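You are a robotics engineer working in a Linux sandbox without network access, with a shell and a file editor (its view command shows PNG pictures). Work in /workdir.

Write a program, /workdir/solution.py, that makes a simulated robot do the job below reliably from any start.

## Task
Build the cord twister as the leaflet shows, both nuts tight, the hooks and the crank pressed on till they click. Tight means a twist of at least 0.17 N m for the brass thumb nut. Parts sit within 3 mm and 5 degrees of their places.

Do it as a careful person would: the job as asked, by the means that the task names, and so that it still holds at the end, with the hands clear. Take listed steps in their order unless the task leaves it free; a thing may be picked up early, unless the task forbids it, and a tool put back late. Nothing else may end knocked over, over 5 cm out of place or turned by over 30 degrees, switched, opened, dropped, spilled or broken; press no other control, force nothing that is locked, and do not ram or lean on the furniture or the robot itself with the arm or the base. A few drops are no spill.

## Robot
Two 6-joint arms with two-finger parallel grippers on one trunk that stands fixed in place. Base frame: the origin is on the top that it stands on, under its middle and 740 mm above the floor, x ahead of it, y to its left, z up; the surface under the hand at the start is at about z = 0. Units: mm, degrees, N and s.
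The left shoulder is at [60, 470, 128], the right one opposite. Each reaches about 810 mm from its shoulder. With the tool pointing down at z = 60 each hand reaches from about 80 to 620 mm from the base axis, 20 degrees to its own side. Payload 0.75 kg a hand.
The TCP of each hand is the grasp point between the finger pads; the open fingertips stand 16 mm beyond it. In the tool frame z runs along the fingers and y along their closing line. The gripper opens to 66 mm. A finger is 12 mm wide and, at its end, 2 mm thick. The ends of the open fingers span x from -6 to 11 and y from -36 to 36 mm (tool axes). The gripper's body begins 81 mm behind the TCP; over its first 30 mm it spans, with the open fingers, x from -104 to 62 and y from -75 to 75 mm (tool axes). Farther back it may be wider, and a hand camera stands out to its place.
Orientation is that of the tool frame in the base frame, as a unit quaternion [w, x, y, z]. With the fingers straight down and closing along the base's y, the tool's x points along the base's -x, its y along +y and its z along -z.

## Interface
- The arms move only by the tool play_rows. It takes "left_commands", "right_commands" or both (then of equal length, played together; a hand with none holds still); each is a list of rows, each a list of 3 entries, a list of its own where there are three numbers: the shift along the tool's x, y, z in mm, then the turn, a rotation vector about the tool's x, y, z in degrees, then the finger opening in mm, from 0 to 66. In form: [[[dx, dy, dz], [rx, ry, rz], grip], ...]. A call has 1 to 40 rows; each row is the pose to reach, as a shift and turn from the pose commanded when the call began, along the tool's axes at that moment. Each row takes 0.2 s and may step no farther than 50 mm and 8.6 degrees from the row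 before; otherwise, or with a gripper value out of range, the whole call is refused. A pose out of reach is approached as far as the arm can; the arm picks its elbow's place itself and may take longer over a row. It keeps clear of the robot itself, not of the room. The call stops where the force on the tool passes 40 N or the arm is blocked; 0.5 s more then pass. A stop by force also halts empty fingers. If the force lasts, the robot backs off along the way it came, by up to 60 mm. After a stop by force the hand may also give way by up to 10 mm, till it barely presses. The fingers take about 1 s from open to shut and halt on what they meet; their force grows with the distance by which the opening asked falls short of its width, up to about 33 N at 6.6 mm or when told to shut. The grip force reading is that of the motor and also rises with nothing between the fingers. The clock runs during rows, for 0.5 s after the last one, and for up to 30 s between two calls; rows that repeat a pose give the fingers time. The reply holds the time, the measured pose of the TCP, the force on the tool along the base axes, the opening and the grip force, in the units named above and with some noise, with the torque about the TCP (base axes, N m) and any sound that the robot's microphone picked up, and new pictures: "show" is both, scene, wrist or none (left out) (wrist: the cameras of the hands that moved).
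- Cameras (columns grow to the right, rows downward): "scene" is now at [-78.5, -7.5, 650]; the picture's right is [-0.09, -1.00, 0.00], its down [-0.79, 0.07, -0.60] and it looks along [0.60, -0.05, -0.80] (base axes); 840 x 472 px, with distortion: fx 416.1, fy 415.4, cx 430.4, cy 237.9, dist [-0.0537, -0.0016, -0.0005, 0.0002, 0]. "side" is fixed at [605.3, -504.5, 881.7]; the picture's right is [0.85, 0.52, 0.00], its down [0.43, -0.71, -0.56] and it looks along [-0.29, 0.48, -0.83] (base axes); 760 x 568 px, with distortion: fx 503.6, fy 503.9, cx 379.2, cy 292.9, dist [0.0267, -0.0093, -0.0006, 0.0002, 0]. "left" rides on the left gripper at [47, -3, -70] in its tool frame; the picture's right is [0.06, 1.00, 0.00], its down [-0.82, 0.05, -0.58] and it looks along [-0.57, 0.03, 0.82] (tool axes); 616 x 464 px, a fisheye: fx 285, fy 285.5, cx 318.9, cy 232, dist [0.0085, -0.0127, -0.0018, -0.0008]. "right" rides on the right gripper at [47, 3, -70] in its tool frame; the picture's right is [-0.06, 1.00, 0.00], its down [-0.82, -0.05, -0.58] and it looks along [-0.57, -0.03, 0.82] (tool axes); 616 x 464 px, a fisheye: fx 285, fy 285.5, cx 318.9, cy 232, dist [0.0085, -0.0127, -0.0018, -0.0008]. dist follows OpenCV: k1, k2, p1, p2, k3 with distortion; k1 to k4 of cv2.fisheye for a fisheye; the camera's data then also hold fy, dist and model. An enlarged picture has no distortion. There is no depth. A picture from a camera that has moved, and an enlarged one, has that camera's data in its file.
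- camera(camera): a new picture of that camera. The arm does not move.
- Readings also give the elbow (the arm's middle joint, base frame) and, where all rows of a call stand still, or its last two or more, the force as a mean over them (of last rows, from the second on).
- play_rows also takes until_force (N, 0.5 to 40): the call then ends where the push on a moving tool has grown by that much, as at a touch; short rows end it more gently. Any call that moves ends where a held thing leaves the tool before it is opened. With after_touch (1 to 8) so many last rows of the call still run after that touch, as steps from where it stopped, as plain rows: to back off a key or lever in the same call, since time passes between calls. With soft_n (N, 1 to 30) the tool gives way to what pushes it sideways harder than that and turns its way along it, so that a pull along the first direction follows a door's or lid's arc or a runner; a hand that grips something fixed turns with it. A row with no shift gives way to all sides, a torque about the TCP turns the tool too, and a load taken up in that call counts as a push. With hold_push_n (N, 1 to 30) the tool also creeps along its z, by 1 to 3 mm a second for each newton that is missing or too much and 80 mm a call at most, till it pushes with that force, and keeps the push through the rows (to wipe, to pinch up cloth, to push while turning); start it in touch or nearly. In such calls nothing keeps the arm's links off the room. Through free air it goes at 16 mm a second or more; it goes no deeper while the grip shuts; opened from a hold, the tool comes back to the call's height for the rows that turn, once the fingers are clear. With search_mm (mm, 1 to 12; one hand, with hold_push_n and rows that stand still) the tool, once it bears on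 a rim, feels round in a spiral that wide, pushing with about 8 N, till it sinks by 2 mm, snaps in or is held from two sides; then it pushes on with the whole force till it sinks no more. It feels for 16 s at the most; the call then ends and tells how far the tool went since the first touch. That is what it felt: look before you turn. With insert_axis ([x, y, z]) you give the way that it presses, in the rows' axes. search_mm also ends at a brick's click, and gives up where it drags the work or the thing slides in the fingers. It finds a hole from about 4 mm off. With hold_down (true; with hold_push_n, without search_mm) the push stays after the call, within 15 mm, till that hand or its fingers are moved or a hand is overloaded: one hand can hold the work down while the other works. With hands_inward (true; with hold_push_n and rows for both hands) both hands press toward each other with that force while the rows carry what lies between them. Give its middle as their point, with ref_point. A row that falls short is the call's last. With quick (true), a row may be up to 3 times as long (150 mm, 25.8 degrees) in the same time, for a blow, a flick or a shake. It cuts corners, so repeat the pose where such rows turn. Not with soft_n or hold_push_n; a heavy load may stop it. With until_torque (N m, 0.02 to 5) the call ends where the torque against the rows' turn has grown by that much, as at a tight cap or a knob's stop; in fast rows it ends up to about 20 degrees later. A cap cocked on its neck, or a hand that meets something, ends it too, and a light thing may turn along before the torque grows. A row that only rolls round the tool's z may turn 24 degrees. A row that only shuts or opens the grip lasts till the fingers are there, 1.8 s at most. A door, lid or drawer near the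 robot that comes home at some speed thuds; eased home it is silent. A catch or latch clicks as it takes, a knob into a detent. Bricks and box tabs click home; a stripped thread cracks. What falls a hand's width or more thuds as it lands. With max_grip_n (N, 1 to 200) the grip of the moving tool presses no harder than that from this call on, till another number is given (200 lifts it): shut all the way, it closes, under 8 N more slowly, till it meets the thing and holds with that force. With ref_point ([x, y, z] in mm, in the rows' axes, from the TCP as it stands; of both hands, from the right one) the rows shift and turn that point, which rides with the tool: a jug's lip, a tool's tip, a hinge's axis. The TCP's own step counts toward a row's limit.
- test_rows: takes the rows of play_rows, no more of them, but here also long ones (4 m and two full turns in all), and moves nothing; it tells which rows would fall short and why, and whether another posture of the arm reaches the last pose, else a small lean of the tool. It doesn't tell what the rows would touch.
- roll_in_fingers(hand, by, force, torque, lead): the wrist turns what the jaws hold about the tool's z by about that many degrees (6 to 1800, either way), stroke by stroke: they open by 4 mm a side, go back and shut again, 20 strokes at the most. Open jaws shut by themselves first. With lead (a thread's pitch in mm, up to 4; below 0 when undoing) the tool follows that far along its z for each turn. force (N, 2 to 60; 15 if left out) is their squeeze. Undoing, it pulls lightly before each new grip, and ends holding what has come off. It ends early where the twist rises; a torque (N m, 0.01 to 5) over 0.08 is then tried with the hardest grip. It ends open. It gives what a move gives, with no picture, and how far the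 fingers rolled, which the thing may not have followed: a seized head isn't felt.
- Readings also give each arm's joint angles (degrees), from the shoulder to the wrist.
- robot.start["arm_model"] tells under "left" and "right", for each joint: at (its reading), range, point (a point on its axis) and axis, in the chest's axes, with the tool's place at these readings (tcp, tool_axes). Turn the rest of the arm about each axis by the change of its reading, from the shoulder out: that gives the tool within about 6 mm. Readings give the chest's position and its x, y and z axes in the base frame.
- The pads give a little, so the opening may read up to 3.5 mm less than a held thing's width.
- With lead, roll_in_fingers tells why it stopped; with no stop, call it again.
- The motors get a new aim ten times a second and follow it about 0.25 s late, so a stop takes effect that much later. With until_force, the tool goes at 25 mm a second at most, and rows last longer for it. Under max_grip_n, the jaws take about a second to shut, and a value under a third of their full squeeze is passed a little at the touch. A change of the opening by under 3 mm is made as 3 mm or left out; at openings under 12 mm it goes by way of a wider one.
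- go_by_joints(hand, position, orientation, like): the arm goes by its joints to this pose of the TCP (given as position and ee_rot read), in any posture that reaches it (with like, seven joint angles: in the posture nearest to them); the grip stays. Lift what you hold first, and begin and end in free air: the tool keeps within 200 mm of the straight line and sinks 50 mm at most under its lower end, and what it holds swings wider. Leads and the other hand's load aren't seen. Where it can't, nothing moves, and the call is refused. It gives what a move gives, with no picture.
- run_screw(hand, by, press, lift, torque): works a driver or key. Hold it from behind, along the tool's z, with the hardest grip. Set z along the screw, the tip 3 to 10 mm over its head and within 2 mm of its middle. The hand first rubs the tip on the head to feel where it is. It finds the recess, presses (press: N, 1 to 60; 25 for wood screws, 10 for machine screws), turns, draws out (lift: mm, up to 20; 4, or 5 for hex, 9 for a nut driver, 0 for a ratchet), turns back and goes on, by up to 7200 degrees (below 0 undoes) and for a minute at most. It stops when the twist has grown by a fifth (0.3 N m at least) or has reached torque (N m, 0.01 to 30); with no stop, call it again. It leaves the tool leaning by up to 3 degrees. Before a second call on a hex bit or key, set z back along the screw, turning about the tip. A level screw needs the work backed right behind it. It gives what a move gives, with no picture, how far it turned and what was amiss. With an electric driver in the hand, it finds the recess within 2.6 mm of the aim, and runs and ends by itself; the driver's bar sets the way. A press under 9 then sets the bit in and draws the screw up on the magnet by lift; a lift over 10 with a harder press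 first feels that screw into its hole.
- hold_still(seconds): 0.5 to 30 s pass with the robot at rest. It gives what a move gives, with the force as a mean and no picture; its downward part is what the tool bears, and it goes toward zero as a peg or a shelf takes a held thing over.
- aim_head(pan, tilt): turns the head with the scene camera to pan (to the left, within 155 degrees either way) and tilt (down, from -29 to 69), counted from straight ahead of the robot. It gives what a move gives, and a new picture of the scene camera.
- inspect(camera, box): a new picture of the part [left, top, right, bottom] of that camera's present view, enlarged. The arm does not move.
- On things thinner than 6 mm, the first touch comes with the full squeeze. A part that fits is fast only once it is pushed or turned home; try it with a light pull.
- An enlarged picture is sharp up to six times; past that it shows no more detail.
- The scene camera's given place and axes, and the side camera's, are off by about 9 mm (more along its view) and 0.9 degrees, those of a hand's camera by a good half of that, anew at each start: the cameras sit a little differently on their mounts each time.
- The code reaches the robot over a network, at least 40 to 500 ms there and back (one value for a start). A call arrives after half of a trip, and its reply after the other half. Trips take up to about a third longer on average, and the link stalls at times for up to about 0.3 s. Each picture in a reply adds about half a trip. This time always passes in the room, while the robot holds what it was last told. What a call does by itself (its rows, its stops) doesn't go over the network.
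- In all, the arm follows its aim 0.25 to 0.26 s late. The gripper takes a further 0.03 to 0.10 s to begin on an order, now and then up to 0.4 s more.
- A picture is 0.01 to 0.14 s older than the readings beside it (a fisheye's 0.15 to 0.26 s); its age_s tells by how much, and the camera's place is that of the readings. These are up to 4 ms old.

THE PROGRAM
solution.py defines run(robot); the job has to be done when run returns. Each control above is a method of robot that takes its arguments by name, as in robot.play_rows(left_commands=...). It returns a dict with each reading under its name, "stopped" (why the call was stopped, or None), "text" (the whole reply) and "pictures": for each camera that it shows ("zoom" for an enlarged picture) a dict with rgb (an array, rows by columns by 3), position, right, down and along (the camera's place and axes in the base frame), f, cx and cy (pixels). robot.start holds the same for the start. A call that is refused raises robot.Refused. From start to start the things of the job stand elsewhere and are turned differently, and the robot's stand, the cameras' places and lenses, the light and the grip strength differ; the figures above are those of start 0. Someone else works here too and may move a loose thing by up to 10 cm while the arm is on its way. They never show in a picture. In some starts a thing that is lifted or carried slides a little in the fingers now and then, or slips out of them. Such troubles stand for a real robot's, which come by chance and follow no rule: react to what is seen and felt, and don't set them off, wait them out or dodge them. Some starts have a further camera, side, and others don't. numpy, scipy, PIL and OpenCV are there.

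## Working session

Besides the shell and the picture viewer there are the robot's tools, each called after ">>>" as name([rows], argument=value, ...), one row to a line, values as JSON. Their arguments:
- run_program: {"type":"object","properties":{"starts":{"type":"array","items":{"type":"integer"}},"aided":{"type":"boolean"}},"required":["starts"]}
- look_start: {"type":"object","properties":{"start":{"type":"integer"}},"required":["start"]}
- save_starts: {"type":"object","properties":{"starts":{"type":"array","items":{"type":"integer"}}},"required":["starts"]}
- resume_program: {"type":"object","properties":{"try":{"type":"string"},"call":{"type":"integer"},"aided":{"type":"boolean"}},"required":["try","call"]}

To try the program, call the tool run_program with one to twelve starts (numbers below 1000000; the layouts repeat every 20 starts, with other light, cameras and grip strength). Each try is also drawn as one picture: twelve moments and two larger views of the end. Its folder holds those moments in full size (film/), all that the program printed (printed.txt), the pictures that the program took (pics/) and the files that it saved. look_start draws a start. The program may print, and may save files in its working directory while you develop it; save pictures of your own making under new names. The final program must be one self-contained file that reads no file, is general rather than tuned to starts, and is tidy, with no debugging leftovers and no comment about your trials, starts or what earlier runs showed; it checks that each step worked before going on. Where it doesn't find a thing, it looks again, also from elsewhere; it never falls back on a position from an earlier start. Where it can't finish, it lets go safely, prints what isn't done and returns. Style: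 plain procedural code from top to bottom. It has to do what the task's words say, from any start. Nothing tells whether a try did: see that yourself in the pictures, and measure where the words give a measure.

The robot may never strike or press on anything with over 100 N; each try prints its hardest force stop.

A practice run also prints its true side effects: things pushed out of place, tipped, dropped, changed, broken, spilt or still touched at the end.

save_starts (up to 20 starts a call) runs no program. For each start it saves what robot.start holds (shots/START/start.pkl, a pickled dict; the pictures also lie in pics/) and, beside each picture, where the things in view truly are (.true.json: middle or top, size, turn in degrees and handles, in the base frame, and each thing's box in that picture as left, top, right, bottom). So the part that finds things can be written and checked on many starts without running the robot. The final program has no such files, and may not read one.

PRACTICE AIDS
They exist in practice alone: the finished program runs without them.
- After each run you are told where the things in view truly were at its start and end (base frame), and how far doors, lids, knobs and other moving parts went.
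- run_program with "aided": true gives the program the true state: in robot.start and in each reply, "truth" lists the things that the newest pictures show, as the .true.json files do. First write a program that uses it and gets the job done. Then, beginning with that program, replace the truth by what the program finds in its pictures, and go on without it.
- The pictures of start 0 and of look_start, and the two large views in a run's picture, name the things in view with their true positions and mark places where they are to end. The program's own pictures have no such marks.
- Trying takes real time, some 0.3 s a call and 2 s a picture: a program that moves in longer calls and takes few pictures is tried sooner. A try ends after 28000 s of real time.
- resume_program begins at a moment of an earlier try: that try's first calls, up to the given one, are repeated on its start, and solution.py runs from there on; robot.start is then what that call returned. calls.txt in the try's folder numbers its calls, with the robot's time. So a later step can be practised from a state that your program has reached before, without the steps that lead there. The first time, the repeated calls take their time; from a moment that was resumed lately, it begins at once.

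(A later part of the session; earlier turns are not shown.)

View /workdir/tmp/b.png

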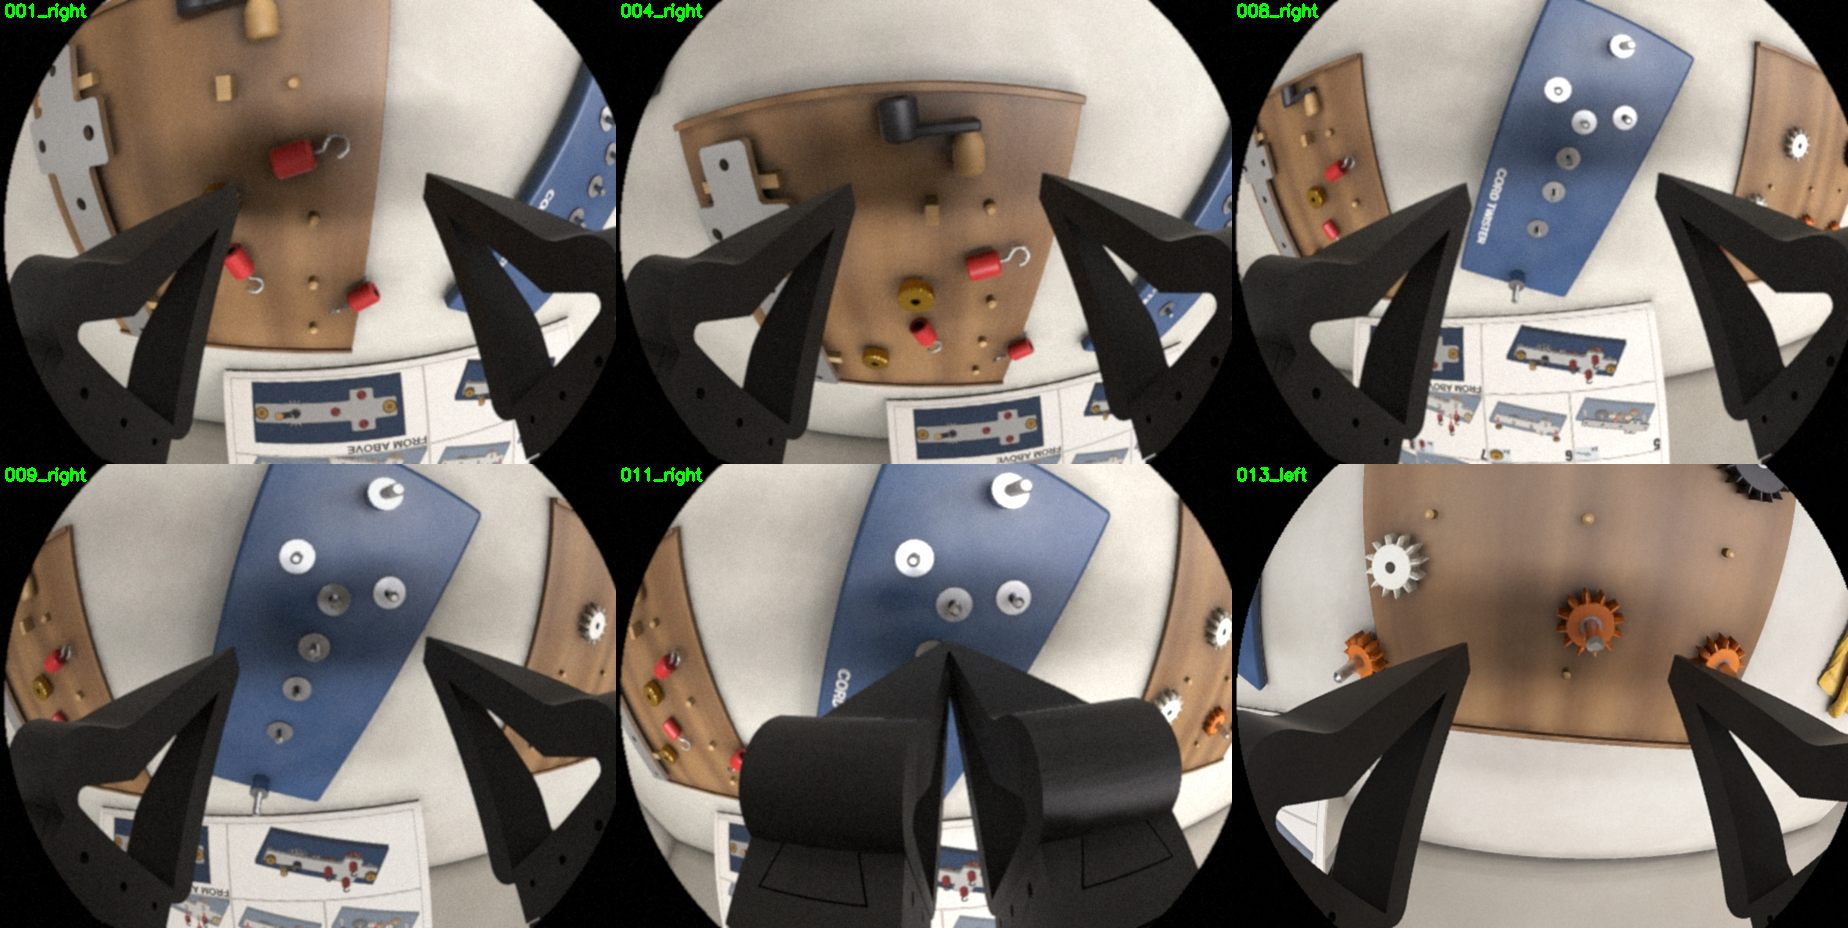

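View /workdir/runs/003_start0/film.png

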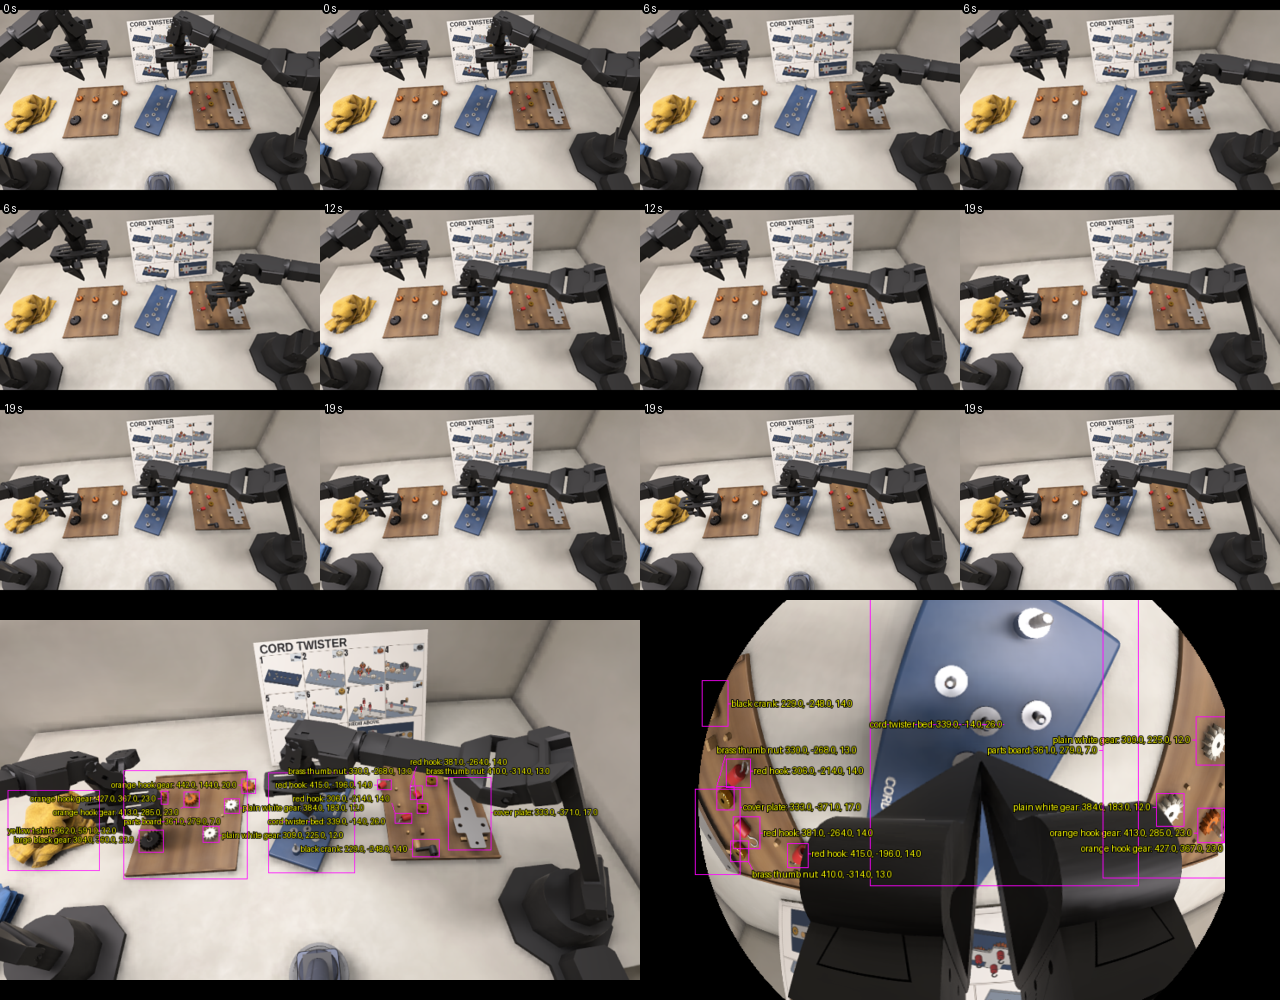

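```bash
cd /workdir; cat > dev0.py <<'EOF'
import numpy as np, pickle, json, os, time
from scipy.spatial.transform import Rotation as Rot
def R_of(q): return Rot.from_quat([q[1],q[2],q[3],q[0]]).as_matrix()
def rv(v): return Rot.from_rotvec(v,degrees=True).as_matrix()
DOWN=np.diag([-1.,1,-1])
np.set_printoptions(precision=2,suppress=True,linewidth=200)
class Dev:
    def __init__(s,robot):
        s.robot=robot; s.log=[]; s.last=robot.start
        s.cmd={h:[np.array(robot.start[h+"_position"]),R_of(robot.start[h+"_ee_rot"])] for h in ("left","right")}
        s.g={"left":66,"right":66}
        s.keep("start",robot.start)
    def keep(s,tag,r,**kw):
        s.log.append(dict(tag=tag,r=r,cmd={h:[c[0].copy(),c[1].copy()] for h,c in s.cmd.items()},**kw))
        if "time_s" in r and "left_position" in r: s.last=r
        return r
    def show(s,h,tag,r):
        p,R=s.cmd[h]
        print("%-10s t=%.1f"%(tag,r["time_s"]),"e",np.array(r[h+"_position"])-p,Rot.from_matrix(R_of(r[h+"_ee_rot"])@R.T).as_rotvec(degrees=True),"F",r[h+"_ft_force"],r[h+"_ft_torque"],"q",r[h+"_joint angles"],r[h+"_grip_width"],r["stopped"] or "")
    def path(s,h,poses,tag="path",**kw):
        p0,R0=s.cmd[h]
        rows=[[list(R0.T@(np.array(p)-p0)),list(Rot.from_matrix(R0.T@R).as_rotvec(degrees=True)),s.g[h]] for p,R in poses]
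        r=s.robot.play_rows(**{h+"_commands":rows},**kw)
        s.cmd[h]=[np.array(poses[-1][0],float),poses[-1][1]]
        s.keep(tag,r,hand=h); s.show(h,tag,r)
        return r
    def move(s,h,p,R=None,g=None,tag="move",hold=0,step=30,**kw):
        p0,R0=s.cmd[h]
        if R is None: R=R0
        if g is not None: s.g[h]=g
        p=np.array(p,float)
        w=Rot.from_matrix(R0.T@R).as_rotvec(degrees=True)
        n=int(max(np.linalg.norm(p-p0)/step,np.linalg.norm(w)/8))+1
        return s.path(h,[(p0+(p-p0)*i/n,R0@rv(w*i/n)) for i in range(1,n+1)]+[(p,R)]*hold,tag,**kw)
    def hold(s,h,t):
        r=s.robot.hold_still(seconds=t); s.keep("hold",r,hand=h); s.show(h,"hold",r); return r
    def save(s,name="log.pkl"): pickle.dump(s.log,open(name,"wb"))
EOF
cat dev0.py - > solution.py <<'EOF'
def run(robot):
    print(os.getcwd(), os.path.exists("/workdir/dev0.py"), os.cpu_count())
    d=Dev(robot); h="right"
    P=np.array([300.,-20,100])
    d.move(h,P,DOWN)
    for t in (0.5,0.5,1,2,4,8): d.hold(h,t)
    for ax in range(3):
        print("axis",ax)
        for v in (1,2,3,4,6,8,7,6,5,4,2,0):
            e=np.zeros(3); e[ax]=v
            d.move(h,P+e,tag="s%d %d"%(ax,v))
        d.hold(h,2)
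    print("slow/quick")
    for step in (45,20,5):
        d.move(h,P+[0,0,60],step=step); d.hold(h,0.5); d.move(h,P,step=step); d.hold(h,0.5); d.hold(h,1)
    d.save()
EOF
```

```text
(no output)
```

>>> run_program(starts=[0])

```text
start 0: the program ran to its end; ended at 86 s after 61 calls; force stops 0; side effects: none; picture: runs/005_start0/film.png
truly, at the start (base frame, mm): cord twister bed middle [339.0, -14.0, 26.0], turned -25.0 degrees; plain white gear middle [384.0, 183.0, 12.0], turned -176.0 degrees; plain white gear middle [309.0, 225.0, 12.0], turned 8.0 degrees; orange hook gear middle [427.0, 367.0, 23.0], turned -110.0 degrees; orange hook gear middle [442.0, 144.0, 20.0], turned -16.0 degrees; orange hook gear middle [413.0, 285.0, 23.0], turned -134.0 degrees; large black gear middle [304.0, 360.0, 23.0], turned 26.0 degrees; cover plate middle [333.0, -371.0, 17.0], turned -5.0 degrees; brass thumb nut middle [410.0, -314.0, 13.0], turned 80.0 degrees; brass thumb nut middle [330.0, -268.0, 13.0], turned -156.0 degrees; red hook middle [306.0, -214.0, 14.0], turned -167.0 degrees; red hook middle [415.0, -196.0, 14.0], turned 34.0 degrees; red hook middle [381.0, -264.0, 14.0], turned 108.0 degrees; black crank middle [229.0, -248.0, 14.0], turned 91.0 degrees; parts board middle [339.0, -302.0, 10.0], turned -95.0 degrees; leaflet middle [617.0, -117.0, 133.0], turned -87.0 degrees
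truly, at the end (base frame, mm): cord twister bed middle [339.0, -14.0, 26.0], turned -25.0 degrees; plain white gear middle [384.0, 183.0, 12.0], turned -176.0 degrees; plain white gear middle [309.0, 225.0, 12.0], turned 8.0 degrees; orange hook gear middle [427.0, 367.0, 23.0], turned -110.0 degrees; orange hook gear middle [442.0, 144.0, 20.0], turned -16.0 degrees; orange hook gear middle [413.0, 285.0, 23.0], turned -134.0 degrees; large black gear middle [304.0, 360.0, 23.0], turned 26.0 degrees; cover plate middle [333.0, -371.0, 17.0], turned -5.0 degrees; brass thumb nut middle [410.0, -314.0, 13.0], turned 80.0 degrees; brass thumb nut middle [330.0, -268.0, 13.0], turned -156.0 degrees; red hook middle [306.0, -214.0, 14.0], turned -167.0 degrees; red hook middle [415.0, -196.0, 14.0], turned 34.0 degrees; red hook middle [381.0, -264.0, 14.0], turned 108.0 degrees; black crank middle [229.0, -248.0, 14.0], turned 91.0 degrees; parts board middle [339.0, -302.0, 10.0], turned -95.0 degrees; parts board middle [361.0, 279.0, 7.0], turned -91.0 degrees
5.4, 0.0, 81.4, 62.2] 66.0 
s2 0       t=59.5 e [-0.1  1.  -4.9] [-0.46  0.23 -0.23] F [6.6, 11.6, 0.8] [-0.23, 0.12, -0.05] q [62.0, 33.9, 0.0, 65.5, 0.0, 81.2, 62.2] 66.0 
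hold       t=62.2 e [-0.1  1.  -4.9] [-0.46  0.23 -0.23] F [7.0, 12.7, 1.3] [-0.21, 0.15, -0.02] q [62.0, 33.9, 0.0, 65.5, 0.0, 81.2, 62.2] 66.0 
slow/quick
move       t=63.3 e [ -1.2  -1.3 -13.7] [-1.15  0.46 -0.23] F [0.4, 0.7, -5.6] [0.2, -0.04, -0.02] q [62.0, 32.8, 0.0, 57.6, 0.0, 90.8, 62.2] 66.0 
hold       t=64.5 e [ -1.3  -1.3 -13.4] [-1.15  0.57 -0.23] F [0.6, 0.5, -5.4] [0.28, -0.08, -0.05] q [62.0, 32.8, 0.0, 57.5, 0.0, 91.0, 62.2] 66.0 
move       t=65.6 e [-1.5 -1.4  0.4] [-0.   -0.   -0.23] F [3.9, 8.2, 2.4] [-0.18, 0.15, 0.0] q [62.0, 32.7, 0.0, 66.5, 0.0, 80.8, 62.2] 66.0 
hold       t=66.8 e [-1.6 -1.5 -0.5] [-0.11 -0.   -0.23] F [4.2, 9.0, 1.4] [-0.23, 0.19, -0.03] q [62.0, 32.7, 0.0, 66.7, 0.0, 80.6, 62.2] 66.0 
hold       t=68.5 e [-1.6 -1.5 -0.5] [-0.11 -0.   -0.23] F [5.0, 9.1, 1.6] [-0.2, 0.19, -0.01] q [62.0, 32.7, 0.0, 66.7, 0.0, 80.6, 62.2] 66.0 
move       t=70.0 e [ 0.   0.4 -7. ] [-0.46  0.23 -0.23] F [-4.1, -5.2, -4.3] [0.26, -0.08, 0.01] q [62.0, 32.7, 0.0, 56.5, 0.0, 91.3, 62.1] 66.0 
hold       t=71.2 e [ 0.   0.4 -6.6] [-0.46  0.23 -0.23] F [-4.6, -7.0, -4.8] [0.28, -0.12, -0.03] q [62.0, 32.7, 0.0, 56.4, 0.0, 91.3, 62.1] 66.0 
move       t=72.7 e [1.6 0.9 4.2] [ 0.57 -0.46 -0.23] F [1.3, 1.8, 4.5] [-0.23, 0.18, -0.01] q [61.9, 32.7, 0.0, 65.8, 0.0, 80.8, 62.0] 66.0 
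hold       t=73.9 e [1.7 1.  4.1] [ 0.69 -0.46 -0.23] F [0.7, 2.3, 3.7] [-0.22, 0.18, -0.02] q [61.9, 32.7, 0.0, 65.8, 0.0, 80.7, 62.0] 66.0 
hold       t=75.5 e [1.6 1.  4.1] [ 0.69 -0.46 -0.23] F [1.5, 2.1, 4.5] [-0.23, 0.21, -0.01] q [61.9, 32.7, 0.0, 65.8, 0.0, 80.7, 62.0] 66.0 
move       t=78.8 e [-0.7 -0.8 -7.8] [-0.8   0.46 -0.11] F [-2.7, -3.5, -5.3] [0.27, -0.06, -0.03] q [62.0, 32.7, 0.0, 56.6, 0.0, 91.6, 62.0] 66.0 
hold       t=80.0 e [-0.7 -0.8 -7.5] [-0.8   0.46 -0.11] F [-2.1, -4.2, -5.1] [0.27, -0.04, -0.01] q [62.0, 32.7, 0.0, 56.6, 0.0, 91.6, 62.0] 66.0 
move       t=83.3 e [0.4 1.5 7.4] [ 0.57 -0.34 -0.11] F [0.5, 1.1, 3.5] [-0.22, 0.16, 0.01] q [62.0, 32.7, 0.0, 65.2, 0.0, 81.5, 62.0] 66.0 
hold       t=84.5 e [0.4 1.5 7.4] [ 0.57 -0.34 -0.11] F [1.2, 2.7, 3.3] [-0.24, 0.21, -0.03] q [62.0, 32.7, 0.0, 65.2, 0.0, 81.5, 62.0] 66.0 
hold       t=86.2 e [0.4 1.5 7.4] [ 0.57 -0.34 -0.11] F [0.5, 2.3, 3.9] [-0.2, 0.2, -0.01] q [62.0, 32.7, 0.0, 65.2, 0.0, 81.5, 62.0] 66.0
```

```bash
cd /workdir; D=$(ls -d runs/* | tail -1); ls $D; cut -c1-190 $D/printed.txt
```

```text
calls.txt
film
film.png
log.pkl
pics
printed.txt
solution.py
/workdir/runs/005_start0 True 2
move       t=1.7 e [-2.1  2.4  8. ] [ 0.57 -0.34  0.11] F [2.0, 2.5, 3.6] [-0.2, 0.12, 0.04] q [62.3, 32.5, 0.0, 65.3, 0.0, 81.5, 62.1] 66.0 
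hold       t=2.9 e [-2.   2.7  8. ] [ 0.57 -0.34  0.11] F [1.9, 1.4, 3.9] [-0.23, 0.19, 0.0] q [62.3, 32.6, 0.0, 65.3, 0.0, 81.4, 62.2] 66.0 
hold       t=4.0 e [-2.   2.7  8. ] [ 0.57 -0.34  0.11] F [1.8, 2.2, 4.3] [-0.24, 0.19, 0.0] q [62.3, 32.6, 0.0, 65.3, 0.0, 81.4, 62.2] 66.0 
hold       t=5.7 e [-2.   2.7  8. ] [ 0.57 -0.34  0.11] F [1.6, 2.2, 4.3] [-0.22, 0.2, 0.01] q [62.3, 32.6, 0.0, 65.3, 0.0, 81.4, 62.2] 66.0 
hold       t=8.4 e [-2.   2.7  8. ] [ 0.57 -0.34  0.11] F [0.7, 1.5, 3.7] [-0.22, 0.19, 0.02] q [62.3, 32.6, 0.0, 65.3, 0.0, 81.4, 62.2] 66.0 
hold       t=13.1 e [-2.   2.7  8. ] [ 0.57 -0.34  0.11] F [0.5, 2.0, 4.4] [-0.23, 0.17, 0.02] q [62.3, 32.6, 0.0, 65.3, 0.0, 81.4, 62.2] 66.0 
hold       t=21.8 e [-2.   2.7  7.9] [ 0.57 -0.34  0.11] F [0.8, 2.1, 3.3] [-0.23, 0.2, -0.01] q [62.3, 32.6, 0.0, 65.3, 0.0, 81.4, 62.2] 66.0 
axis 0
s0 1       t=22.7 e [-2.9  2.   6.7] [ 0.57 -0.34  0.  ] F [2.7, 3.6, 3.4] [-0.27, 0.13, 0.0] q [62.2, 32.6, 0.0, 65.5, 0.0, 81.3, 62.2] 66.0 
s0 2       t=23.6 e [-2.6  1.4  5.1] [ 0.46 -0.34 -0.23] F [-2.4, -4.2, 1.9] [-0.08, 0.12, -0.03] q [62.0, 32.7, 0.0, 65.6, 0.0, 81.3, 62.2] 66.0 
s0 3       t=24.5 e [-2.3  0.5  3.6] [ 0.23 -0.23 -0.23] F [-4.4, -7.3, -0.2] [-0.02, 0.05, 0.0] q [61.9, 32.9, 0.0, 65.6, 0.0, 81.3, 62.0] 66.0 
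s0 4       t=25.4 e [-2.5  0.4  2.5] [ 0.23 -0.11 -0.23] F [-7.4, -12.6, -2.6] [0.18, -0.06, -0.01] q [61.8, 33.1, 0.0, 65.5, 0.0, 81.3, 61.9] 66.0 
s0 6       t=26.3 e [-1.8  0.4  2.7] [ 0.34 -0.23 -0.23] F [-7.3, -12.7, -3.2] [0.26, -0.12, -0.03] q [61.6, 33.3, 0.0, 65.1, 0.0, 81.3, 61.7] 66.0 
s0 8       t=27.2 e [-1.4  0.3  1.9] [ 0.34 -0.23 -0.34] F [-6.9, -13.0, -2.7] [0.23, -0.07, -0.01] q [61.3, 33.6, 0.0, 64.7, 0.0, 81.4, 61.5] 66.0 
s0 7       t=28.1 e [-0.4  0.3  1.9] [ 0.23 -0.23 -0.34] F [-7.1, -12.6, -1.1] [0.28, -0.11, -0.03] q [61.3, 33.6, 0.0, 64.7, 0.0, 81.4, 61.5] 66.0 
s0 6       t=29.0 e [0.6 0.3 1.9] [ 0.23 -0.23 -0.34] F [-6.4, -12.6, -3.1] [0.26, -0.1, -0.02] q [61.3, 33.6, 0.0, 64.7, 0.0, 81.4, 61.5] 66.0 
s0 5       t=29.9 e [1.6 0.3 1.9] [ 0.23 -0.23 -0.34] F [-0.6, -1.3, 1.1] [0.04, 0.03, -0.02] q [61.3, 33.6, 0.0, 64.7, 0.0, 81.4, 61.5] 66.0 
s0 4       t=30.8 e [1.9 0.9 2.1] [ 0.23 -0.23 -0.23] F [3.7, 5.2, 1.7] [-0.12, 0.11, 0.02] q [61.4, 33.6, 0.0, 64.7, 0.0, 81.4, 61.5] 66.0 
s0 2       t=31.7 e [3.1 0.2 0.4] [-0.   -0.11 -0.23] F [4.2, 6.8, 2.9] [-0.21, 0.15, 0.0] q [61.5, 33.6, 0.0, 65.0, 0.0, 81.3, 61.6] 66.0 
s0 0       t=32.6 e [ 1.4  0.8 -1.2] [-0.23 -0.    0.  ] F [5.6, 8.4, 2.9] [-0.25, 0.19, 0.0] q [61.8, 33.6, 0.0, 65.3, 0.0, 81.3, 61.9] 66.0 
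hold       t=35.3 e [ 1.4  0.8 -1.2] [-0.23 -0.   -0.11] F [5.7, 10.1, 2.3] [-0.22, 0.18, 0.0] q [61.8, 33.6, 0.0, 65.3, 0.0, 81.3, 61.9] 66.0 
axis 1
s1 1       t=36.2 e [ 1.4 -0.2 -1.2] [-0.23 -0.   -0.11] F [5.4, 10.1, 2.1] [-0.21, 0.17, -0.03] q [61.8, 33.6, 0.0, 65.3, 0.0, 81.3, 61.9] 66.0 
s1 2       t=37.0 e [ 1.1 -1.  -1.2] [-0.23 -0.   -0.11] F [2.1, 3.3, 1.2] [-0.17, 0.15, 0.0] q [61.9, 33.6, 0.0, 65.3, 0.0, 81.3, 61.9] 66.0 
s1 3       t=38.0 e [ 1.1 -2.  -1.2] [-0.23 -0.   -0.11] F [1.9, 3.7, 0.9] [-0.18, 0.13, 0.03] q [61.9, 33.6, 0.0, 65.3, 0.0, 81.3, 61.9] 66.0 
s1 4       t=38.9 e [ 0.3 -1.8 -0.2] [-0.   -0.   -0.11] F [-5.1, -11.1, -1.6] [0.21, -0.04, 0.02] q [62.0, 33.6, 0.0, 65.1, 0.0, 81.3, 62.1] 66.0 
s1 6       t=39.7 e [ 1.2 -2.1  1.5] [ 0.23 -0.23 -0.11] F [-6.9, -13.6, -2.3] [0.26, -0.08, 0.02] q [62.0, 33.8, 0.0, 64.5, 0.0, 81.5, 62.1] 66.0 
s1 8       t=40.6 e [ 2.1 -2.2  2. ] [ 0.23 -0.23 -0.11] F [-5.9, -12.8, -2.7] [0.29, -0.11, 0.02] q [62.0, 34.2, 0.0, 63.6, 0.0, 81.9, 62.1] 66.0 
s1 7       t=41.5 e [ 1.6 -0.8  1.9] [ 0.23 -0.23 -0.11] F [-3.0, -6.6, 0.6] [0.04, 0.0, 0.01] q [62.1, 34.2, 0.0, 63.6, 0.0, 81.9, 62.2] 66.0 
s1 6       t=42.5 e [1.6 0.2 1.9] [ 0.23 -0.23 -0.11] F [0.6, 1.7, 2.3] [-0.1, 0.08, 0.04] q [62.1, 34.2, 0.0, 63.6, 0.0, 81.9, 62.2] 66.0 
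s1 5       t=43.4 e [1.1 0.9 1. ] [ 0.11 -0.11 -0.11] F [4.0, 6.8, 3.2] [-0.26, 0.21, -0.02] q [62.1, 34.2, 0.0, 63.7, 0.0, 81.9, 62.2] 66.0 
s1 4       t=44.2 e [ 0.5  1.2 -0.2] [-0.   -0.   -0.11] F [4.1, 8.1, 2.2] [-0.22, 0.24, 0.01] q [62.1, 34.2, 0.0, 64.0, 0.0, 81.8, 62.2] 66.0 
s1 2       t=45.1 e [-0.3  1.3 -4.2] [-0.34  0.23 -0.11] F [5.4, 10.9, 0.8] [-0.27, 0.2, -0.02] q [62.1, 34.2, 0.0, 64.8, 0.0, 81.4, 62.2] 66.0 
s1 0       t=46.0 e [-0.1  1.5 -7.2] [-0.69  0.34 -0.23] F [6.9, 14.1, 0.7] [-0.24, 0.16, -0.02] q [62.0, 34.2, 0.0, 65.4, 0.0, 81.2, 62.2] 66.0 
hold       t=48.7 e [ 0.1  1.4 -7.2] [-0.69  0.34 -0.23] F [7.1, 14.3, 0.8] [-0.17, 0.11, 0.03] q [62.0, 34.2, 0.0, 65.4, 0.0, 81.2, 62.2] 66.0 
axis 2
s2 1       t=49.6 e [-0.1  1.  -8.7] [-0.8   0.34 -0.23] F [7.2, 15.7, -0.5] [-0.13, 0.1, 0.02] q [62.0, 34.2, 0.0, 65.5, 0.0, 81.2, 62.2] 66.0 
s2 2       t=50.5 e [-0.1  1.  -9.7] [-0.8   0.34 -0.23] F [7.3, 15.0, 0.4] [-0.17, 0.12, -0.03] q [62.0, 34.2, 0.0, 65.5, 0.0, 81.2, 62.2] 66.0 
s2 3       t=51.5 e [ -0.1   1.  -10.7] [-0.8   0.34 -0.23] F [4.0, 6.2, -3.1] [0.25, -0.09, -0.02] q [62.0, 34.2, 0.0, 65.5, 0.0, 81.2, 62.2] 66.0 
s2 4       t=52.4 e [ -0.8  -0.1 -11.5] [-1.03  0.46 -0.23] F [2.8, 5.9, -4.9] [0.28, -0.12, -0.03] q [62.0, 34.2, 0.0, 65.5, 0.0, 81.5, 62.2] 66.0 
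s2 6       t=53.2 e [ -1.1  -0.8 -12.8] [-1.15  0.57 -0.23] F [0.4, 1.1, -5.7] [0.27, -0.11, -0.02] q [62.0, 34.1, 0.0, 65.5, 0.0, 81.8, 62.2] 66.0 
s2 8       t=54.1 e [ -1.   -0.9 -12.4] [-1.15  0.57 -0.23] F [0.1, 2.6, -5.8] [0.25, -0.07, -0.03] q [62.0, 33.9, 0.0, 65.4, 0.0, 82.0, 62.2] 66.0 
s2 7       t=55.0 e [ -1.   -0.9 -11.4] [-1.15  0.57 -0.23] F [0.6, 0.6, -5.8] [0.26, -0.11, 0.0] q [62.0, 33.9, 0.0, 65.4, 0.0, 82.0, 62.2] 66.0 
s2 6       t=55.9 e [ -1.   -0.9 -10.4] [-1.15  0.57 -0.23] F [1.5, 2.7, -5.1] [0.09, 0.0, 0.01] q [62.0, 33.9, 0.0, 65.4, 0.0, 82.0, 62.2] 66.0 
s2 5       t=56.8 e [-1.  -0.9 -9.4] [-1.15  0.57 -0.23] F [3.0, 4.9, -1.9] [-0.12, 0.12, -0.01] q [62.0, 33.9, 0.0, 65.4, 0.0, 82.0, 62.2] 66.0 
s2 4       t=57.7 e [-0.9 -0.6 -8.3] [-1.03  0.46 -0.23] F [3.2, 6.6, -0.3] [-0.24, 0.17, -0.04] q [62.0, 33.9, 0.0, 65.4, 0.0, 81.8, 62.2] 66.0 
s2 2       t=58.6 e [-0.3  0.6 -6.7] [-0.57  0.34 -0.23] F [7.0, 12.5, 1.1] [-0.23, 0.15, 0.0] q [62.0, 33.9, 0.0, 65.4, 0.0, 81.4, 62.2] 66.0 
s2 0       t=59.5 e [-0.1  1.  -4.9] [-0.46  0.23 -0.23] F [6.6, 11.6, 0.8] [-0.23, 0.12, -0.05] q [62.0, 33.9, 0.0, 65.5, 0.0, 81.2, 62.2] 66.0 
hold       t=62.2 e [-0.1  1.  -4.9] [-0.46  0.23 -0.23] F [7.0, 12.7, 1.3] [-0.21, 0.15, -0.02] q [62.0, 33.9, 0.0, 65.5, 0.0, 81.2, 62.2] 66.0 
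slow/quick
move       t=63.3 e [ -1.2  -1.3 -13.7] [-1.15  0.46 -0.23] F [0.4, 0.7, -5.6] [0.2, -0.04, -0.02] q [62.0, 32.8, 0.0, 57.6, 0.0, 90.8, 62.2] 66.0 
hold       t=64.5 e [ -1.3  -1.3 -13.4] [-1.15  0.57 -0.23] F [0.6, 0.5, -5.4] [0.28, -0.08, -0.05] q [62.0, 32.8, 0.0, 57.5, 0.0, 91.0, 62.2] 66.0 
move       t=65.6 e [-1.5 -1.4  0.4] [-0.   -0.   -0.23] F [3.9, 8.2, 2.4] [-0.18, 0.15, 0.0] q [62.0, 32.7, 0.0, 66.5, 0.0, 80.8, 62.2] 66.0 
hold       t=66.8 e [-1.6 -1.5 -0.5] [-0.11 -0.   -0.23] F [4.2, 9.0, 1.4] [-0.23, 0.19, -0.03] q [62.0, 32.7, 0.0, 66.7, 0.0, 80.6, 62.2] 66.0 
hold       t=68.5 e [-1.6 -1.5 -0.5] [-0.11 -0.   -0.23] F [5.0, 9.1, 1.6] [-0.2, 0.19, -0.01] q [62.0, 32.7, 0.0, 66.7, 0.0, 80.6, 62.2] 66.0 
move       t=70.0 e [ 0.   0.4 -7. ] [-0.46  0.23 -0.23] F [-4.1, -5.2, -4.3] [0.26, -0.08, 0.01] q [62.0, 32.7, 0.0, 56.5, 0.0, 91.3, 62.1] 66.0 
hold       t=71.2 e [ 0.   0.4 -6.6] [-0.46  0.23 -0.23] F [-4.6, -7.0, -4.8] [0.28, -0.12, -0.03] q [62.0, 32.7, 0.0, 56.4, 0.0, 91.3, 62.1] 66.0 
move       t=72.7 e [1.6 0.9 4.2] [ 0.57 -0.46 -0.23] F [1.3, 1.8, 4.5] [-0.23, 0.18, -0.01] q [61.9, 32.7, 0.0, 65.8, 0.0, 80.8, 62.0] 66.0 
hold       t=73.9 e [1.7 1.  4.1] [ 0.69 -0.46 -0.23] F [0.7, 2.3, 3.7] [-0.22, 0.18, -0.02] q [61.9, 32.7, 0.0, 65.8, 0.0, 80.7, 62.0] 66.0 
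hold       t=75.5 e [1.6 1.  4.1] [ 0.69 -0.46 -0.23] F [1.5, 2.1, 4.5] [-0.23, 0.21, -0.01] q [61.9, 32.7, 0.0, 65.8, 0.0, 80.7, 62.0] 66.0 
move       t=78.8 e [-0.7 -0.8 -7.8] [-0.8   0.46 -0.11] F [-2.7, -3.5, -5.3] [0.27, -0.06, -0.03] q [62.0, 32.7, 0.0, 56.6, 0.0, 91.6, 62.0] 66.0 
hold       t=80.0 e [-0.7 -0.8 -7.5] [-0.8   0.46 -0.11] F [-2.1, -4.2, -5.1] [0.27, -0.04, -0.01] q [62.0, 32.7, 0.0, 56.6, 0.0, 91.6, 62.0] 66.0 
move       t=83.3 e [0.4 1.5 7.4] [ 0.57 -0.34 -0.11] F [0.5, 1.1, 3.5] [-0.22, 0.16, 0.01] q [62.0, 32.7, 0.0, 65.2, 0.0, 81.5, 62.0] 66.0 
hold       t=84.5 e [0.4 1.5 7.4] [ 0.57 -0.34 -0.11] F [1.2, 2.7, 3.3] [-0.24, 0.21, -0.03] q [62.0, 32.7, 0.0, 65.2, 0.0, 81.5, 62.0] 66.0 
hold       t=86.2 e [0.4 1.5 7.4] [ 0.57 -0.34 -0.11] F [0.5, 2.3, 3.9] [-0.2, 0.2, -0.01] q [62.0, 32.7, 0.0, 65.2, 0.0, 81.5, 62.0] 66.0 
```

```bash
cd /workdir; cat > kin.py <<'EOF'
import numpy as np
from scipy.spatial.transform import Rotation as Rot
def R_of(q): return Rot.from_quat([q[1],q[2],q[3],q[0]]).as_matrix()
def rv(v): return Rot.from_rotvec(v,degrees=True).as_matrix()
def rlog(R): return Rot.from_matrix(R).as_rotvec(degrees=True)
IDX=[0,1,3,4,5,6]
class Kin:
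    def __init__(s,start,h):
        m=start["arm_model"][h]; c=np.array(start["chest position"])
        s.at=np.array(m["at"])[IDX]; s.pt=np.array(m["point"])[IDX]+c; s.ax=np.array(m["axis"])[IDX]
        s.ax/=np.linalg.norm(s.ax,axis=1)[:,None]
        s.tcp=np.array(m["tcp"])+c; U,_,V=np.linalg.svd(np.array(m["tool_axes"]).T); s.R=U@V
    def fk(s,q,full=False):
        R=np.eye(3); t=np.zeros(3); P=[];A=[]
        for i in range(6):
            P.append(R@s.pt[i]+t); A.append(R@s.ax[i])
            r=rv(s.ax[i]*(q[i]-s.at[i])); t=t+R@(s.pt[i]-r@s.pt[i]); R=R@r
        p=R@s.tcp+t
        if full: return p,R@s.R,np.array(P),np.array(A)
        return p,R@s.R
    def jac(s,q):
        p,R,P,A=s.fk(q,True)
        return p,R,np.vstack([np.cross(A,p-P).T*np.pi/180,A.T])
    def ik(s,p,R,q):
        q=np.array(q,float)
        for _ in range(20):
            p0,R0,J=s.jac(q)
            d=np.linalg.solve(J,np.r_[p-p0,rlog(R@R0.T)]); q+=d
            if abs(d).max()<1e-5: break
        return q
EOF
python3 -c "
import pickle,numpy as np
from kin import *
np.set_printoptions(precision=2,suppress=True,linewidth=200)
L=pickle.load(open('runs/005_start0/log.pkl','rb'))
K=Kin(L[0]['r'],'right')
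for e in L:
    r=e['r']; q=np.array(r['right_joint angles'])[IDX]
    p,R,J=K.jac(q)
    qm=K.ik(np.array(r['right_position']),R_of(r['right_ee_rot']),q)
    qc=K.ik(*e['cmd']['right'],q)
    J[:3]*=180/np.pi/1000
    tau=J.T@np.r_[r['right_ft_force'],r['right_ft_torque']]
    print('%-6s'%e['tag'],'qc',qc[[0,1,2,4]],'qm',qm[[0,1,2,4]],'d',qc-qm,'tau',tau)
"
```

```text
start  qc [53.24 22.9  60.9  97.22] qm [53.24 22.9  60.9  97.22] d [0. 0. 0. 0. 0. 0.] tau [ 0.17  0.09 -0.1   0.09 -0.16  0.02]
move   qc [61.92 33.11 65.89 81.03] qm [62.27 32.57 65.28 81.51] d [-0.35  0.54  0.61  0.04 -0.49 -0.24] tau [-0.27 -1.67 -1.6  -0.11 -0.4  -0.04]
hold   qc [61.92 33.11 65.89 81.03] qm [62.27 32.64 65.15 81.56] d [-0.35  0.47  0.74  0.04 -0.54 -0.25] tau [-0.53 -1.75 -1.39 -0.14 -0.14  0.  ]
hold   qc [61.92 33.11 65.89 81.03] qm [62.27 32.64 65.15 81.56] d [-0.35  0.47  0.74  0.04 -0.54 -0.25] tau [-0.29 -1.95 -1.66 -0.06 -0.27  0.  ]
hold   qc [61.92 33.11 65.89 81.03] qm [62.27 32.64 65.15 81.56] d [-0.35  0.47  0.74  0.04 -0.54 -0.25] tau [-0.19 -1.97 -1.65 -0.01 -0.26 -0.01]
hold   qc [61.92 33.11 65.89 81.03] qm [62.27 32.64 65.15 81.56] d [-0.35  0.47  0.74  0.04 -0.54 -0.25] tau [ 0.06 -1.64 -1.22  0.08 -0.06 -0.02]
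hold   qc [61.92 33.11 65.89 81.03] qm [62.27 32.64 65.15 81.56] d [-0.35  0.47  0.74  0.04 -0.54 -0.25] tau [ 0.27 -2.01 -1.52  0.14 -0.13 -0.02]
hold   qc [61.92 33.11 65.89 81.03] qm [62.27 32.64 65.17 81.55] d [-0.35  0.47  0.72  0.04 -0.52 -0.25] tau [ 0.13 -1.44 -1.23  0.12 -0.16  0.01]
s0 1   qc [61.82 33.21 65.7  81.1 ] qm [62.23 32.55 65.56 81.25] d [-0.41  0.67  0.15  0.04 -0.15 -0.41] tau [-0.36 -1.53 -1.79 -0.15 -0.6  -0.  ]
s0 2   qc [61.72 33.32 65.52 81.18] qm [62.09 32.7  65.61 81.15] d [-0.37  0.62 -0.09  0.09  0.03 -0.61] tau [ 0.04 -0.73  0.74  0.1   1.09  0.03]
s0 3   qc [61.62 33.43 65.33 81.26] qm [61.91 32.91 65.53 81.27] d [-0.29  0.52 -0.2   0.1  -0.01 -0.53] tau [0.23 0.35 2.18 0.12 1.74 0.  ]
s0 4   qc [61.52 33.54 65.14 81.34] qm [61.79 33.06 65.49 81.22] d [-0.27  0.48 -0.35 -0.01  0.12 -0.49] tau [0.28 1.52 4.16 0.15 2.73 0.01]
s0 6   qc [61.33 33.76 64.77 81.5 ] qm [61.54 33.22 65.17 81.22] d [-0.21  0.54 -0.41  0.04  0.28 -0.45] tau [0.16 1.73 4.23 0.1  2.64 0.03]
s0 8   qc [61.13 33.98 64.38 81.66] qm [61.3  33.49 64.86 81.26] d [-0.17  0.49 -0.48  0.04  0.4  -0.52] tau [-0.11  1.54  4.15  0.01  2.71  0.01]
s0 7   qc [61.23 33.87 64.57 81.58] qm [61.32 33.57 64.72 81.42] d [-0.09  0.3  -0.15  0.09  0.16 -0.45] tau [0.06 0.64 3.55 0.08 2.59 0.03]
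s0 6   qc [61.33 33.76 64.77 81.5 ] qm [61.32 33.57 64.72 81.42] d [ 0.01  0.19  0.04  0.09  0.08 -0.35] tau [-0.25  1.69  4.08 -0.05  2.55  0.02]
s0 5   qc [61.43 33.65 64.96 81.42] qm [61.32 33.57 64.72 81.42] d [ 0.11  0.08  0.23  0.09  0.   -0.25] tau [-0.07 -0.55 -0.    0.03  0.26  0.02]
s0 4   qc [61.52 33.54 65.14 81.34] qm [61.42 33.61 64.62 81.48] d [ 0.1  -0.07  0.53  0.09 -0.14 -0.14] tau [-0.37 -0.88 -1.89 -0.11 -1.11 -0.02]
s0 2   qc [61.72 33.32 65.52 81.18] qm [61.47 33.64 64.89 81.44] d [ 0.26 -0.32  0.63  0.1  -0.26  0.01] tau [-0.23 -1.45 -2.56 -0.06 -1.34 -0.  ]
s0 0   qc [61.92 33.11 65.89 81.03] qm [61.86 33.62 65.23 81.37] d [ 0.05 -0.51  0.65  0.11 -0.34  0.04] tau [-0.49 -1.47 -3.02 -0.14 -1.7  -0.  ]
hold   qc [61.92 33.11 65.89 81.03] qm [61.86 33.62 65.23 81.37] d [ 0.05 -0.51  0.65  0.11 -0.34 -0.08] tau [-0.13 -1.24 -3.26  0.   -2.04 -0.  ]
s1 1   qc [61.97 33.31 65.54 81.17] qm [61.86 33.62 65.23 81.37] d [ 0.11 -0.31  0.31  0.11 -0.2  -0.02] tau [-0.02 -1.14 -3.18  0.06 -2.02  0.03]
s1 2   qc [62.02 33.51 65.2  81.32] qm [61.9  33.63 65.22 81.37] d [ 0.12 -0.12 -0.02  0.11 -0.06 -0.01] tau [-0.15 -0.51 -1.09 -0.01 -0.56 -0.  ]
s1 3   qc [62.08 33.71 64.85 81.46] qm [61.9  33.63 65.22 81.37] d [ 0.17  0.08 -0.37  0.11  0.09  0.04] tau [ 0.06 -0.36 -1.07  0.04 -0.61 -0.03]
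s1 4   qc [62.13 33.91 64.49 81.61] qm [62.   33.59 65.1  81.34] d [ 0.12  0.33 -0.6  -0.    0.28  0.01] tau [-0.34  0.96  3.26 -0.08  2.23 -0.02]
s1 6   qc [62.23 34.33 63.78 81.91] qm [62.04 33.72 64.53 81.45] d [ 0.19  0.6  -0.75  0.1   0.46  0.06] tau [-0.13  1.33  4.12 -0.01  2.78 -0.02]
s1 8   qc [62.34 34.74 63.06 82.22] qm [62.05 34.2  63.62 81.89] d [ 0.28  0.55 -0.56  0.1   0.33  0.16] tau [-0.39  1.45  3.88 -0.12  2.51 -0.02]
s1 7   qc [62.28 34.53 63.42 82.07] qm [62.12 34.23 63.59 81.9 ] d [ 0.16  0.31 -0.16  0.1   0.17  0.03] tau [-0.22 -0.16  1.53 -0.07  1.41 -0.01]
s1 6   qc [62.23 34.33 63.78 81.91] qm [62.12 34.23 63.59 81.9 ] d [ 0.11  0.1   0.19  0.1   0.02 -0.02] tau [ 0.18 -1.11 -0.99  0.07 -0.23 -0.04]
s1 5   qc [62.18 34.12 64.14 81.76] qm [62.14 34.27 63.69 81.91] d [ 0.04 -0.15  0.45  0.05 -0.15 -0.08] tau [-0.2  -1.53 -2.52 -0.   -1.25  0.02]
s1 4   qc [62.13 33.91 64.49 81.61] qm [62.14 34.22 64.   81.8 ] d [-0.01 -0.31  0.49 -0.   -0.19 -0.13] tau [ 0.1  -1.08 -2.55  0.14 -1.51 -0.01]
s1 2   qc [62.02 33.51 65.2  81.32] qm [62.11 34.22 64.78 81.43] d [-0.08 -0.71  0.42 -0.04 -0.12 -0.19] tau [ 0.15 -0.47 -2.9   0.12 -2.1   0.02]
s1 0   qc [61.92 33.11 65.89 81.03] qm [62.01 34.27 65.27 81.25] d [-0.1  -1.17  0.62  0.02 -0.22 -0.33] tau [ 0.25 -0.62 -3.84  0.13 -2.84  0.02]
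hold   qc [61.92 33.11 65.89 81.03] qm [61.99 34.28 65.26 81.25] d [-0.07 -1.17  0.63  0.02 -0.22 -0.3 ] tau [ 0.26 -0.77 -4.02  0.1  -2.98 -0.03]
s2 1   qc [61.92 33.07 65.76 81.19] qm [62.01 34.27 65.37 81.25] d [-0.09 -1.2   0.39  0.07 -0.06 -0.33] tau [ 0.54 -0.2  -4.01  0.22 -3.28 -0.02]
s2 2   qc [61.92 33.04 65.62 81.36] qm [62.01 34.27 65.37 81.25] d [-0.09 -1.24  0.26  0.07  0.11 -0.33] tau [ 0.28 -0.59 -4.08  0.15 -3.12  0.03]
s2 3   qc [61.92 33.   65.49 81.53] qm [62.01 34.27 65.37 81.25] d [-0.09 -1.27  0.13  0.07  0.28 -0.33] tau [-0.34  1.06 -1.2  -0.08 -1.74  0.02]
s2 4   qc [61.92 32.97 65.36 81.7 ] qm [62.02 34.17 65.5  81.47] d [-0.1  -1.21 -0.15  0.08  0.23 -0.35] tau [ 0.12  1.96 -0.51  0.09 -1.63  0.03]
s2 6   qc [61.92 32.9  65.08 82.04] qm [62.  34.1 65.5 81.7] d [-0.08 -1.2  -0.42  0.03  0.33 -0.31] tau [ 0.06  2.57  1.08  0.07 -0.55  0.02]
s2 8   qc [61.92 32.84 64.81 82.38] qm [61.98 34.   65.21 82.09] d [-0.06 -1.16 -0.41  0.03  0.28 -0.3 ] tau [ 0.55  2.62  0.86  0.28 -0.75  0.03]
s2 7   qc [61.92 32.87 64.94 82.21] qm [61.98 34.   65.21 82.09] d [-0.06 -1.13 -0.27  0.03  0.11 -0.3 ] tau [-0.13  2.64  1.21 -0.02 -0.47 -0.  ]
s2 6   qc [61.92 32.9  65.08 82.04] qm [61.98 34.   65.21 82.09] d [-0.06 -1.1  -0.13  0.03 -0.06 -0.3 ] tau [-0.02  2.41  0.64  0.03 -0.72 -0.01]
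s2 5   qc [61.92 32.93 65.22 81.87] qm [61.98 34.   65.21 82.09] d [-0.06 -1.06  0.01  0.03 -0.23 -0.3 ] tau [-0.19  0.94 -0.71 -0.02 -0.99  0.01]
s2 4   qc [61.92 32.97 65.36 81.7 ] qm [62.01 33.94 65.29 81.92] d [-0.09 -0.97  0.07  0.08 -0.22 -0.33] tau [ 0.1   0.21 -1.44  0.1  -1.17  0.04]
s2 2   qc [61.92 33.04 65.62 81.36] qm [61.97 33.9  65.44 81.35] d [-0.05 -0.86  0.19 -0.04  0.01 -0.27] tau [-0.16 -0.75 -3.61 -0.04 -2.58 -0.  ]
s2 0   qc [61.92 33.11 65.89 81.03] qm [61.99 33.88 65.5  81.15] d [-0.07 -0.78  0.39  0.01 -0.13 -0.3 ] tau [-0.24 -0.59 -3.29 -0.07 -2.4   0.05]
hold   qc [61.92 33.11 65.89 81.03] qm [61.99 33.88 65.5  81.15] d [-0.07 -0.78  0.39  0.01 -0.13 -0.3 ] tau [-0.13 -0.89 -3.73 -0.01 -2.64  0.02]
move   qc [61.92 32.18 55.97 91.87] qm [62.02 32.81 57.52 90.91] d [-0.1  -0.63 -1.56  0.13  0.96 -0.33] tau [-0.03  2.67  1.3   0.05 -0.38  0.02]
hold   qc [61.92 32.18 55.97 91.87] qm [61.99 32.85 57.41 91.05] d [-0.07 -0.66 -1.44  0.03  0.82 -0.3 ] tau [-0.2   2.47  1.17  0.   -0.45  0.05]
move   qc [61.92 33.11 65.89 81.03] qm [61.99 32.65 66.59 80.78] d [-0.07  0.45 -0.7  -0.    0.25 -0.3 ] tau [ 0.21 -1.24 -2.73  0.13 -1.58 -0.  ]
hold   qc [61.92 33.11 65.89 81.03] qm [62.02 32.74 66.62 80.76] d [-0.1   0.37 -0.73  0.05  0.26 -0.34] tau [ 0.23 -0.7  -2.59  0.17 -1.69  0.03]
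hold   qc [61.92 33.11 65.89 81.03] qm [62.02 32.74 66.62 80.76] d [-0.1   0.37 -0.73  0.05  0.26 -0.34] tau [-0.08 -0.84 -2.79  0.05 -1.81  0.01]
move   qc [61.92 32.18 55.97 91.87] qm [61.94 32.71 56.41 91.41] d [-0.03 -0.52 -0.45  0.01  0.46 -0.25] tau [ 0.61  1.77  2.29  0.29  1.03 -0.01]
hold   qc [61.92 32.18 55.97 91.87] qm [61.94 32.71 56.33 91.49] d [-0.03 -0.52 -0.37  0.01  0.38 -0.25] tau [0.37 1.94 2.76 0.18 1.36 0.03]
move   qc [61.92 33.11 65.89 81.03] qm [61.86 32.74 65.71 80.85] d [ 0.06  0.37  0.18  0.14  0.18 -0.19] tau [-0.16 -2.07 -1.6  -0.01 -0.16  0.01]
hold   qc [61.92 33.11 65.89 81.03] qm [61.83 32.69 65.81 80.7 ] d [ 0.08  0.41  0.08  0.08  0.33 -0.16] tau [ 0.22 -1.67 -1.41  0.15 -0.2   0.02]
hold   qc [61.92 33.11 65.89 81.03] qm [61.84 32.68 65.83 80.69] d [ 0.07  0.42  0.06  0.08  0.34 -0.17] tau [-0.18 -2.06 -1.67  0.01 -0.22  0.01]
move   qc [61.92 32.18 55.97 91.87] qm [61.93 32.72 56.55 91.67] d [-0.02 -0.53 -0.59 -0.03  0.2  -0.13] tau [0.35 2.33 2.16 0.22 0.59 0.03]
hold   qc [61.92 32.18 55.97 91.87] qm [61.93 32.72 56.5  91.73] d [-0.02 -0.53 -0.53 -0.03  0.14 -0.13] tau [-0.07  2.23  2.18  0.07  0.66  0.01]
move   qc [61.92 33.11 65.89 81.03] qm [61.97 32.67 65.21 81.47] d [-0.05  0.44  0.68  0.04 -0.45 -0.17] tau [ 0.05 -1.55 -1.07  0.05  0.02 -0.01]
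hold   qc [61.92 33.11 65.89 81.03] qm [61.97 32.67 65.21 81.47] d [-0.05  0.44  0.68  0.04 -0.45 -0.17] tau [ 0.08 -1.44 -1.39  0.12 -0.29  0.03]
hold   qc [61.92 33.11 65.89 81.03] qm [61.97 32.67 65.21 81.47] d [-0.05  0.44  0.68  0.04 -0.45 -0.17] tau [ 0.32 -1.77 -1.44  0.21 -0.19  0.01]
```

```bash
cd /workdir; cat >> kin.py <<'EOF'
    def meas(s,r,h):
        q0=np.array(r[h+"_joint angles"])[IDX]; p,R,J=s.jac(q0)
        e=np.r_[np.array(r[h+"_position"])-p,rlog(R_of(r[h+"_ee_rot"])@R.T)]
        W=np.array([1/0.08]*3+[1/0.05]*3)
        A=np.vstack([J*W[:,None],np.eye(6)/0.035]); b=np.r_[e*W,np.zeros(6)]
        return q0+np.linalg.lstsq(A,b,rcond=None)[0]
EOF
cat > solution.py <<'EOF'
import sys; sys.path.insert(0,"/workdir")
from dev0 import *
from kin import *
def run(robot):
    d=Dev(robot); h="right"; K=Kin(robot.start,h)
    d.show=lambda *a:None
    P=np.array([300.,-20,120])
    r=d.move(h,P,DOWN)
    q0=K.ik(P,DOWN,K.meas(r,h))
    for j in range(6):
        seq=list(np.arange(0.15,2.2,0.15))+list(np.arange(1.95,-1.6,-0.15))+list(np.arange(-1.35,0.01,0.15))
        for v in seq:
            q=q0.copy(); q[j]+=v
            d.path(h,[K.fk(q)],tag="j%d"%j)
    d.save()
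EOF
```

```text
(no output)
```

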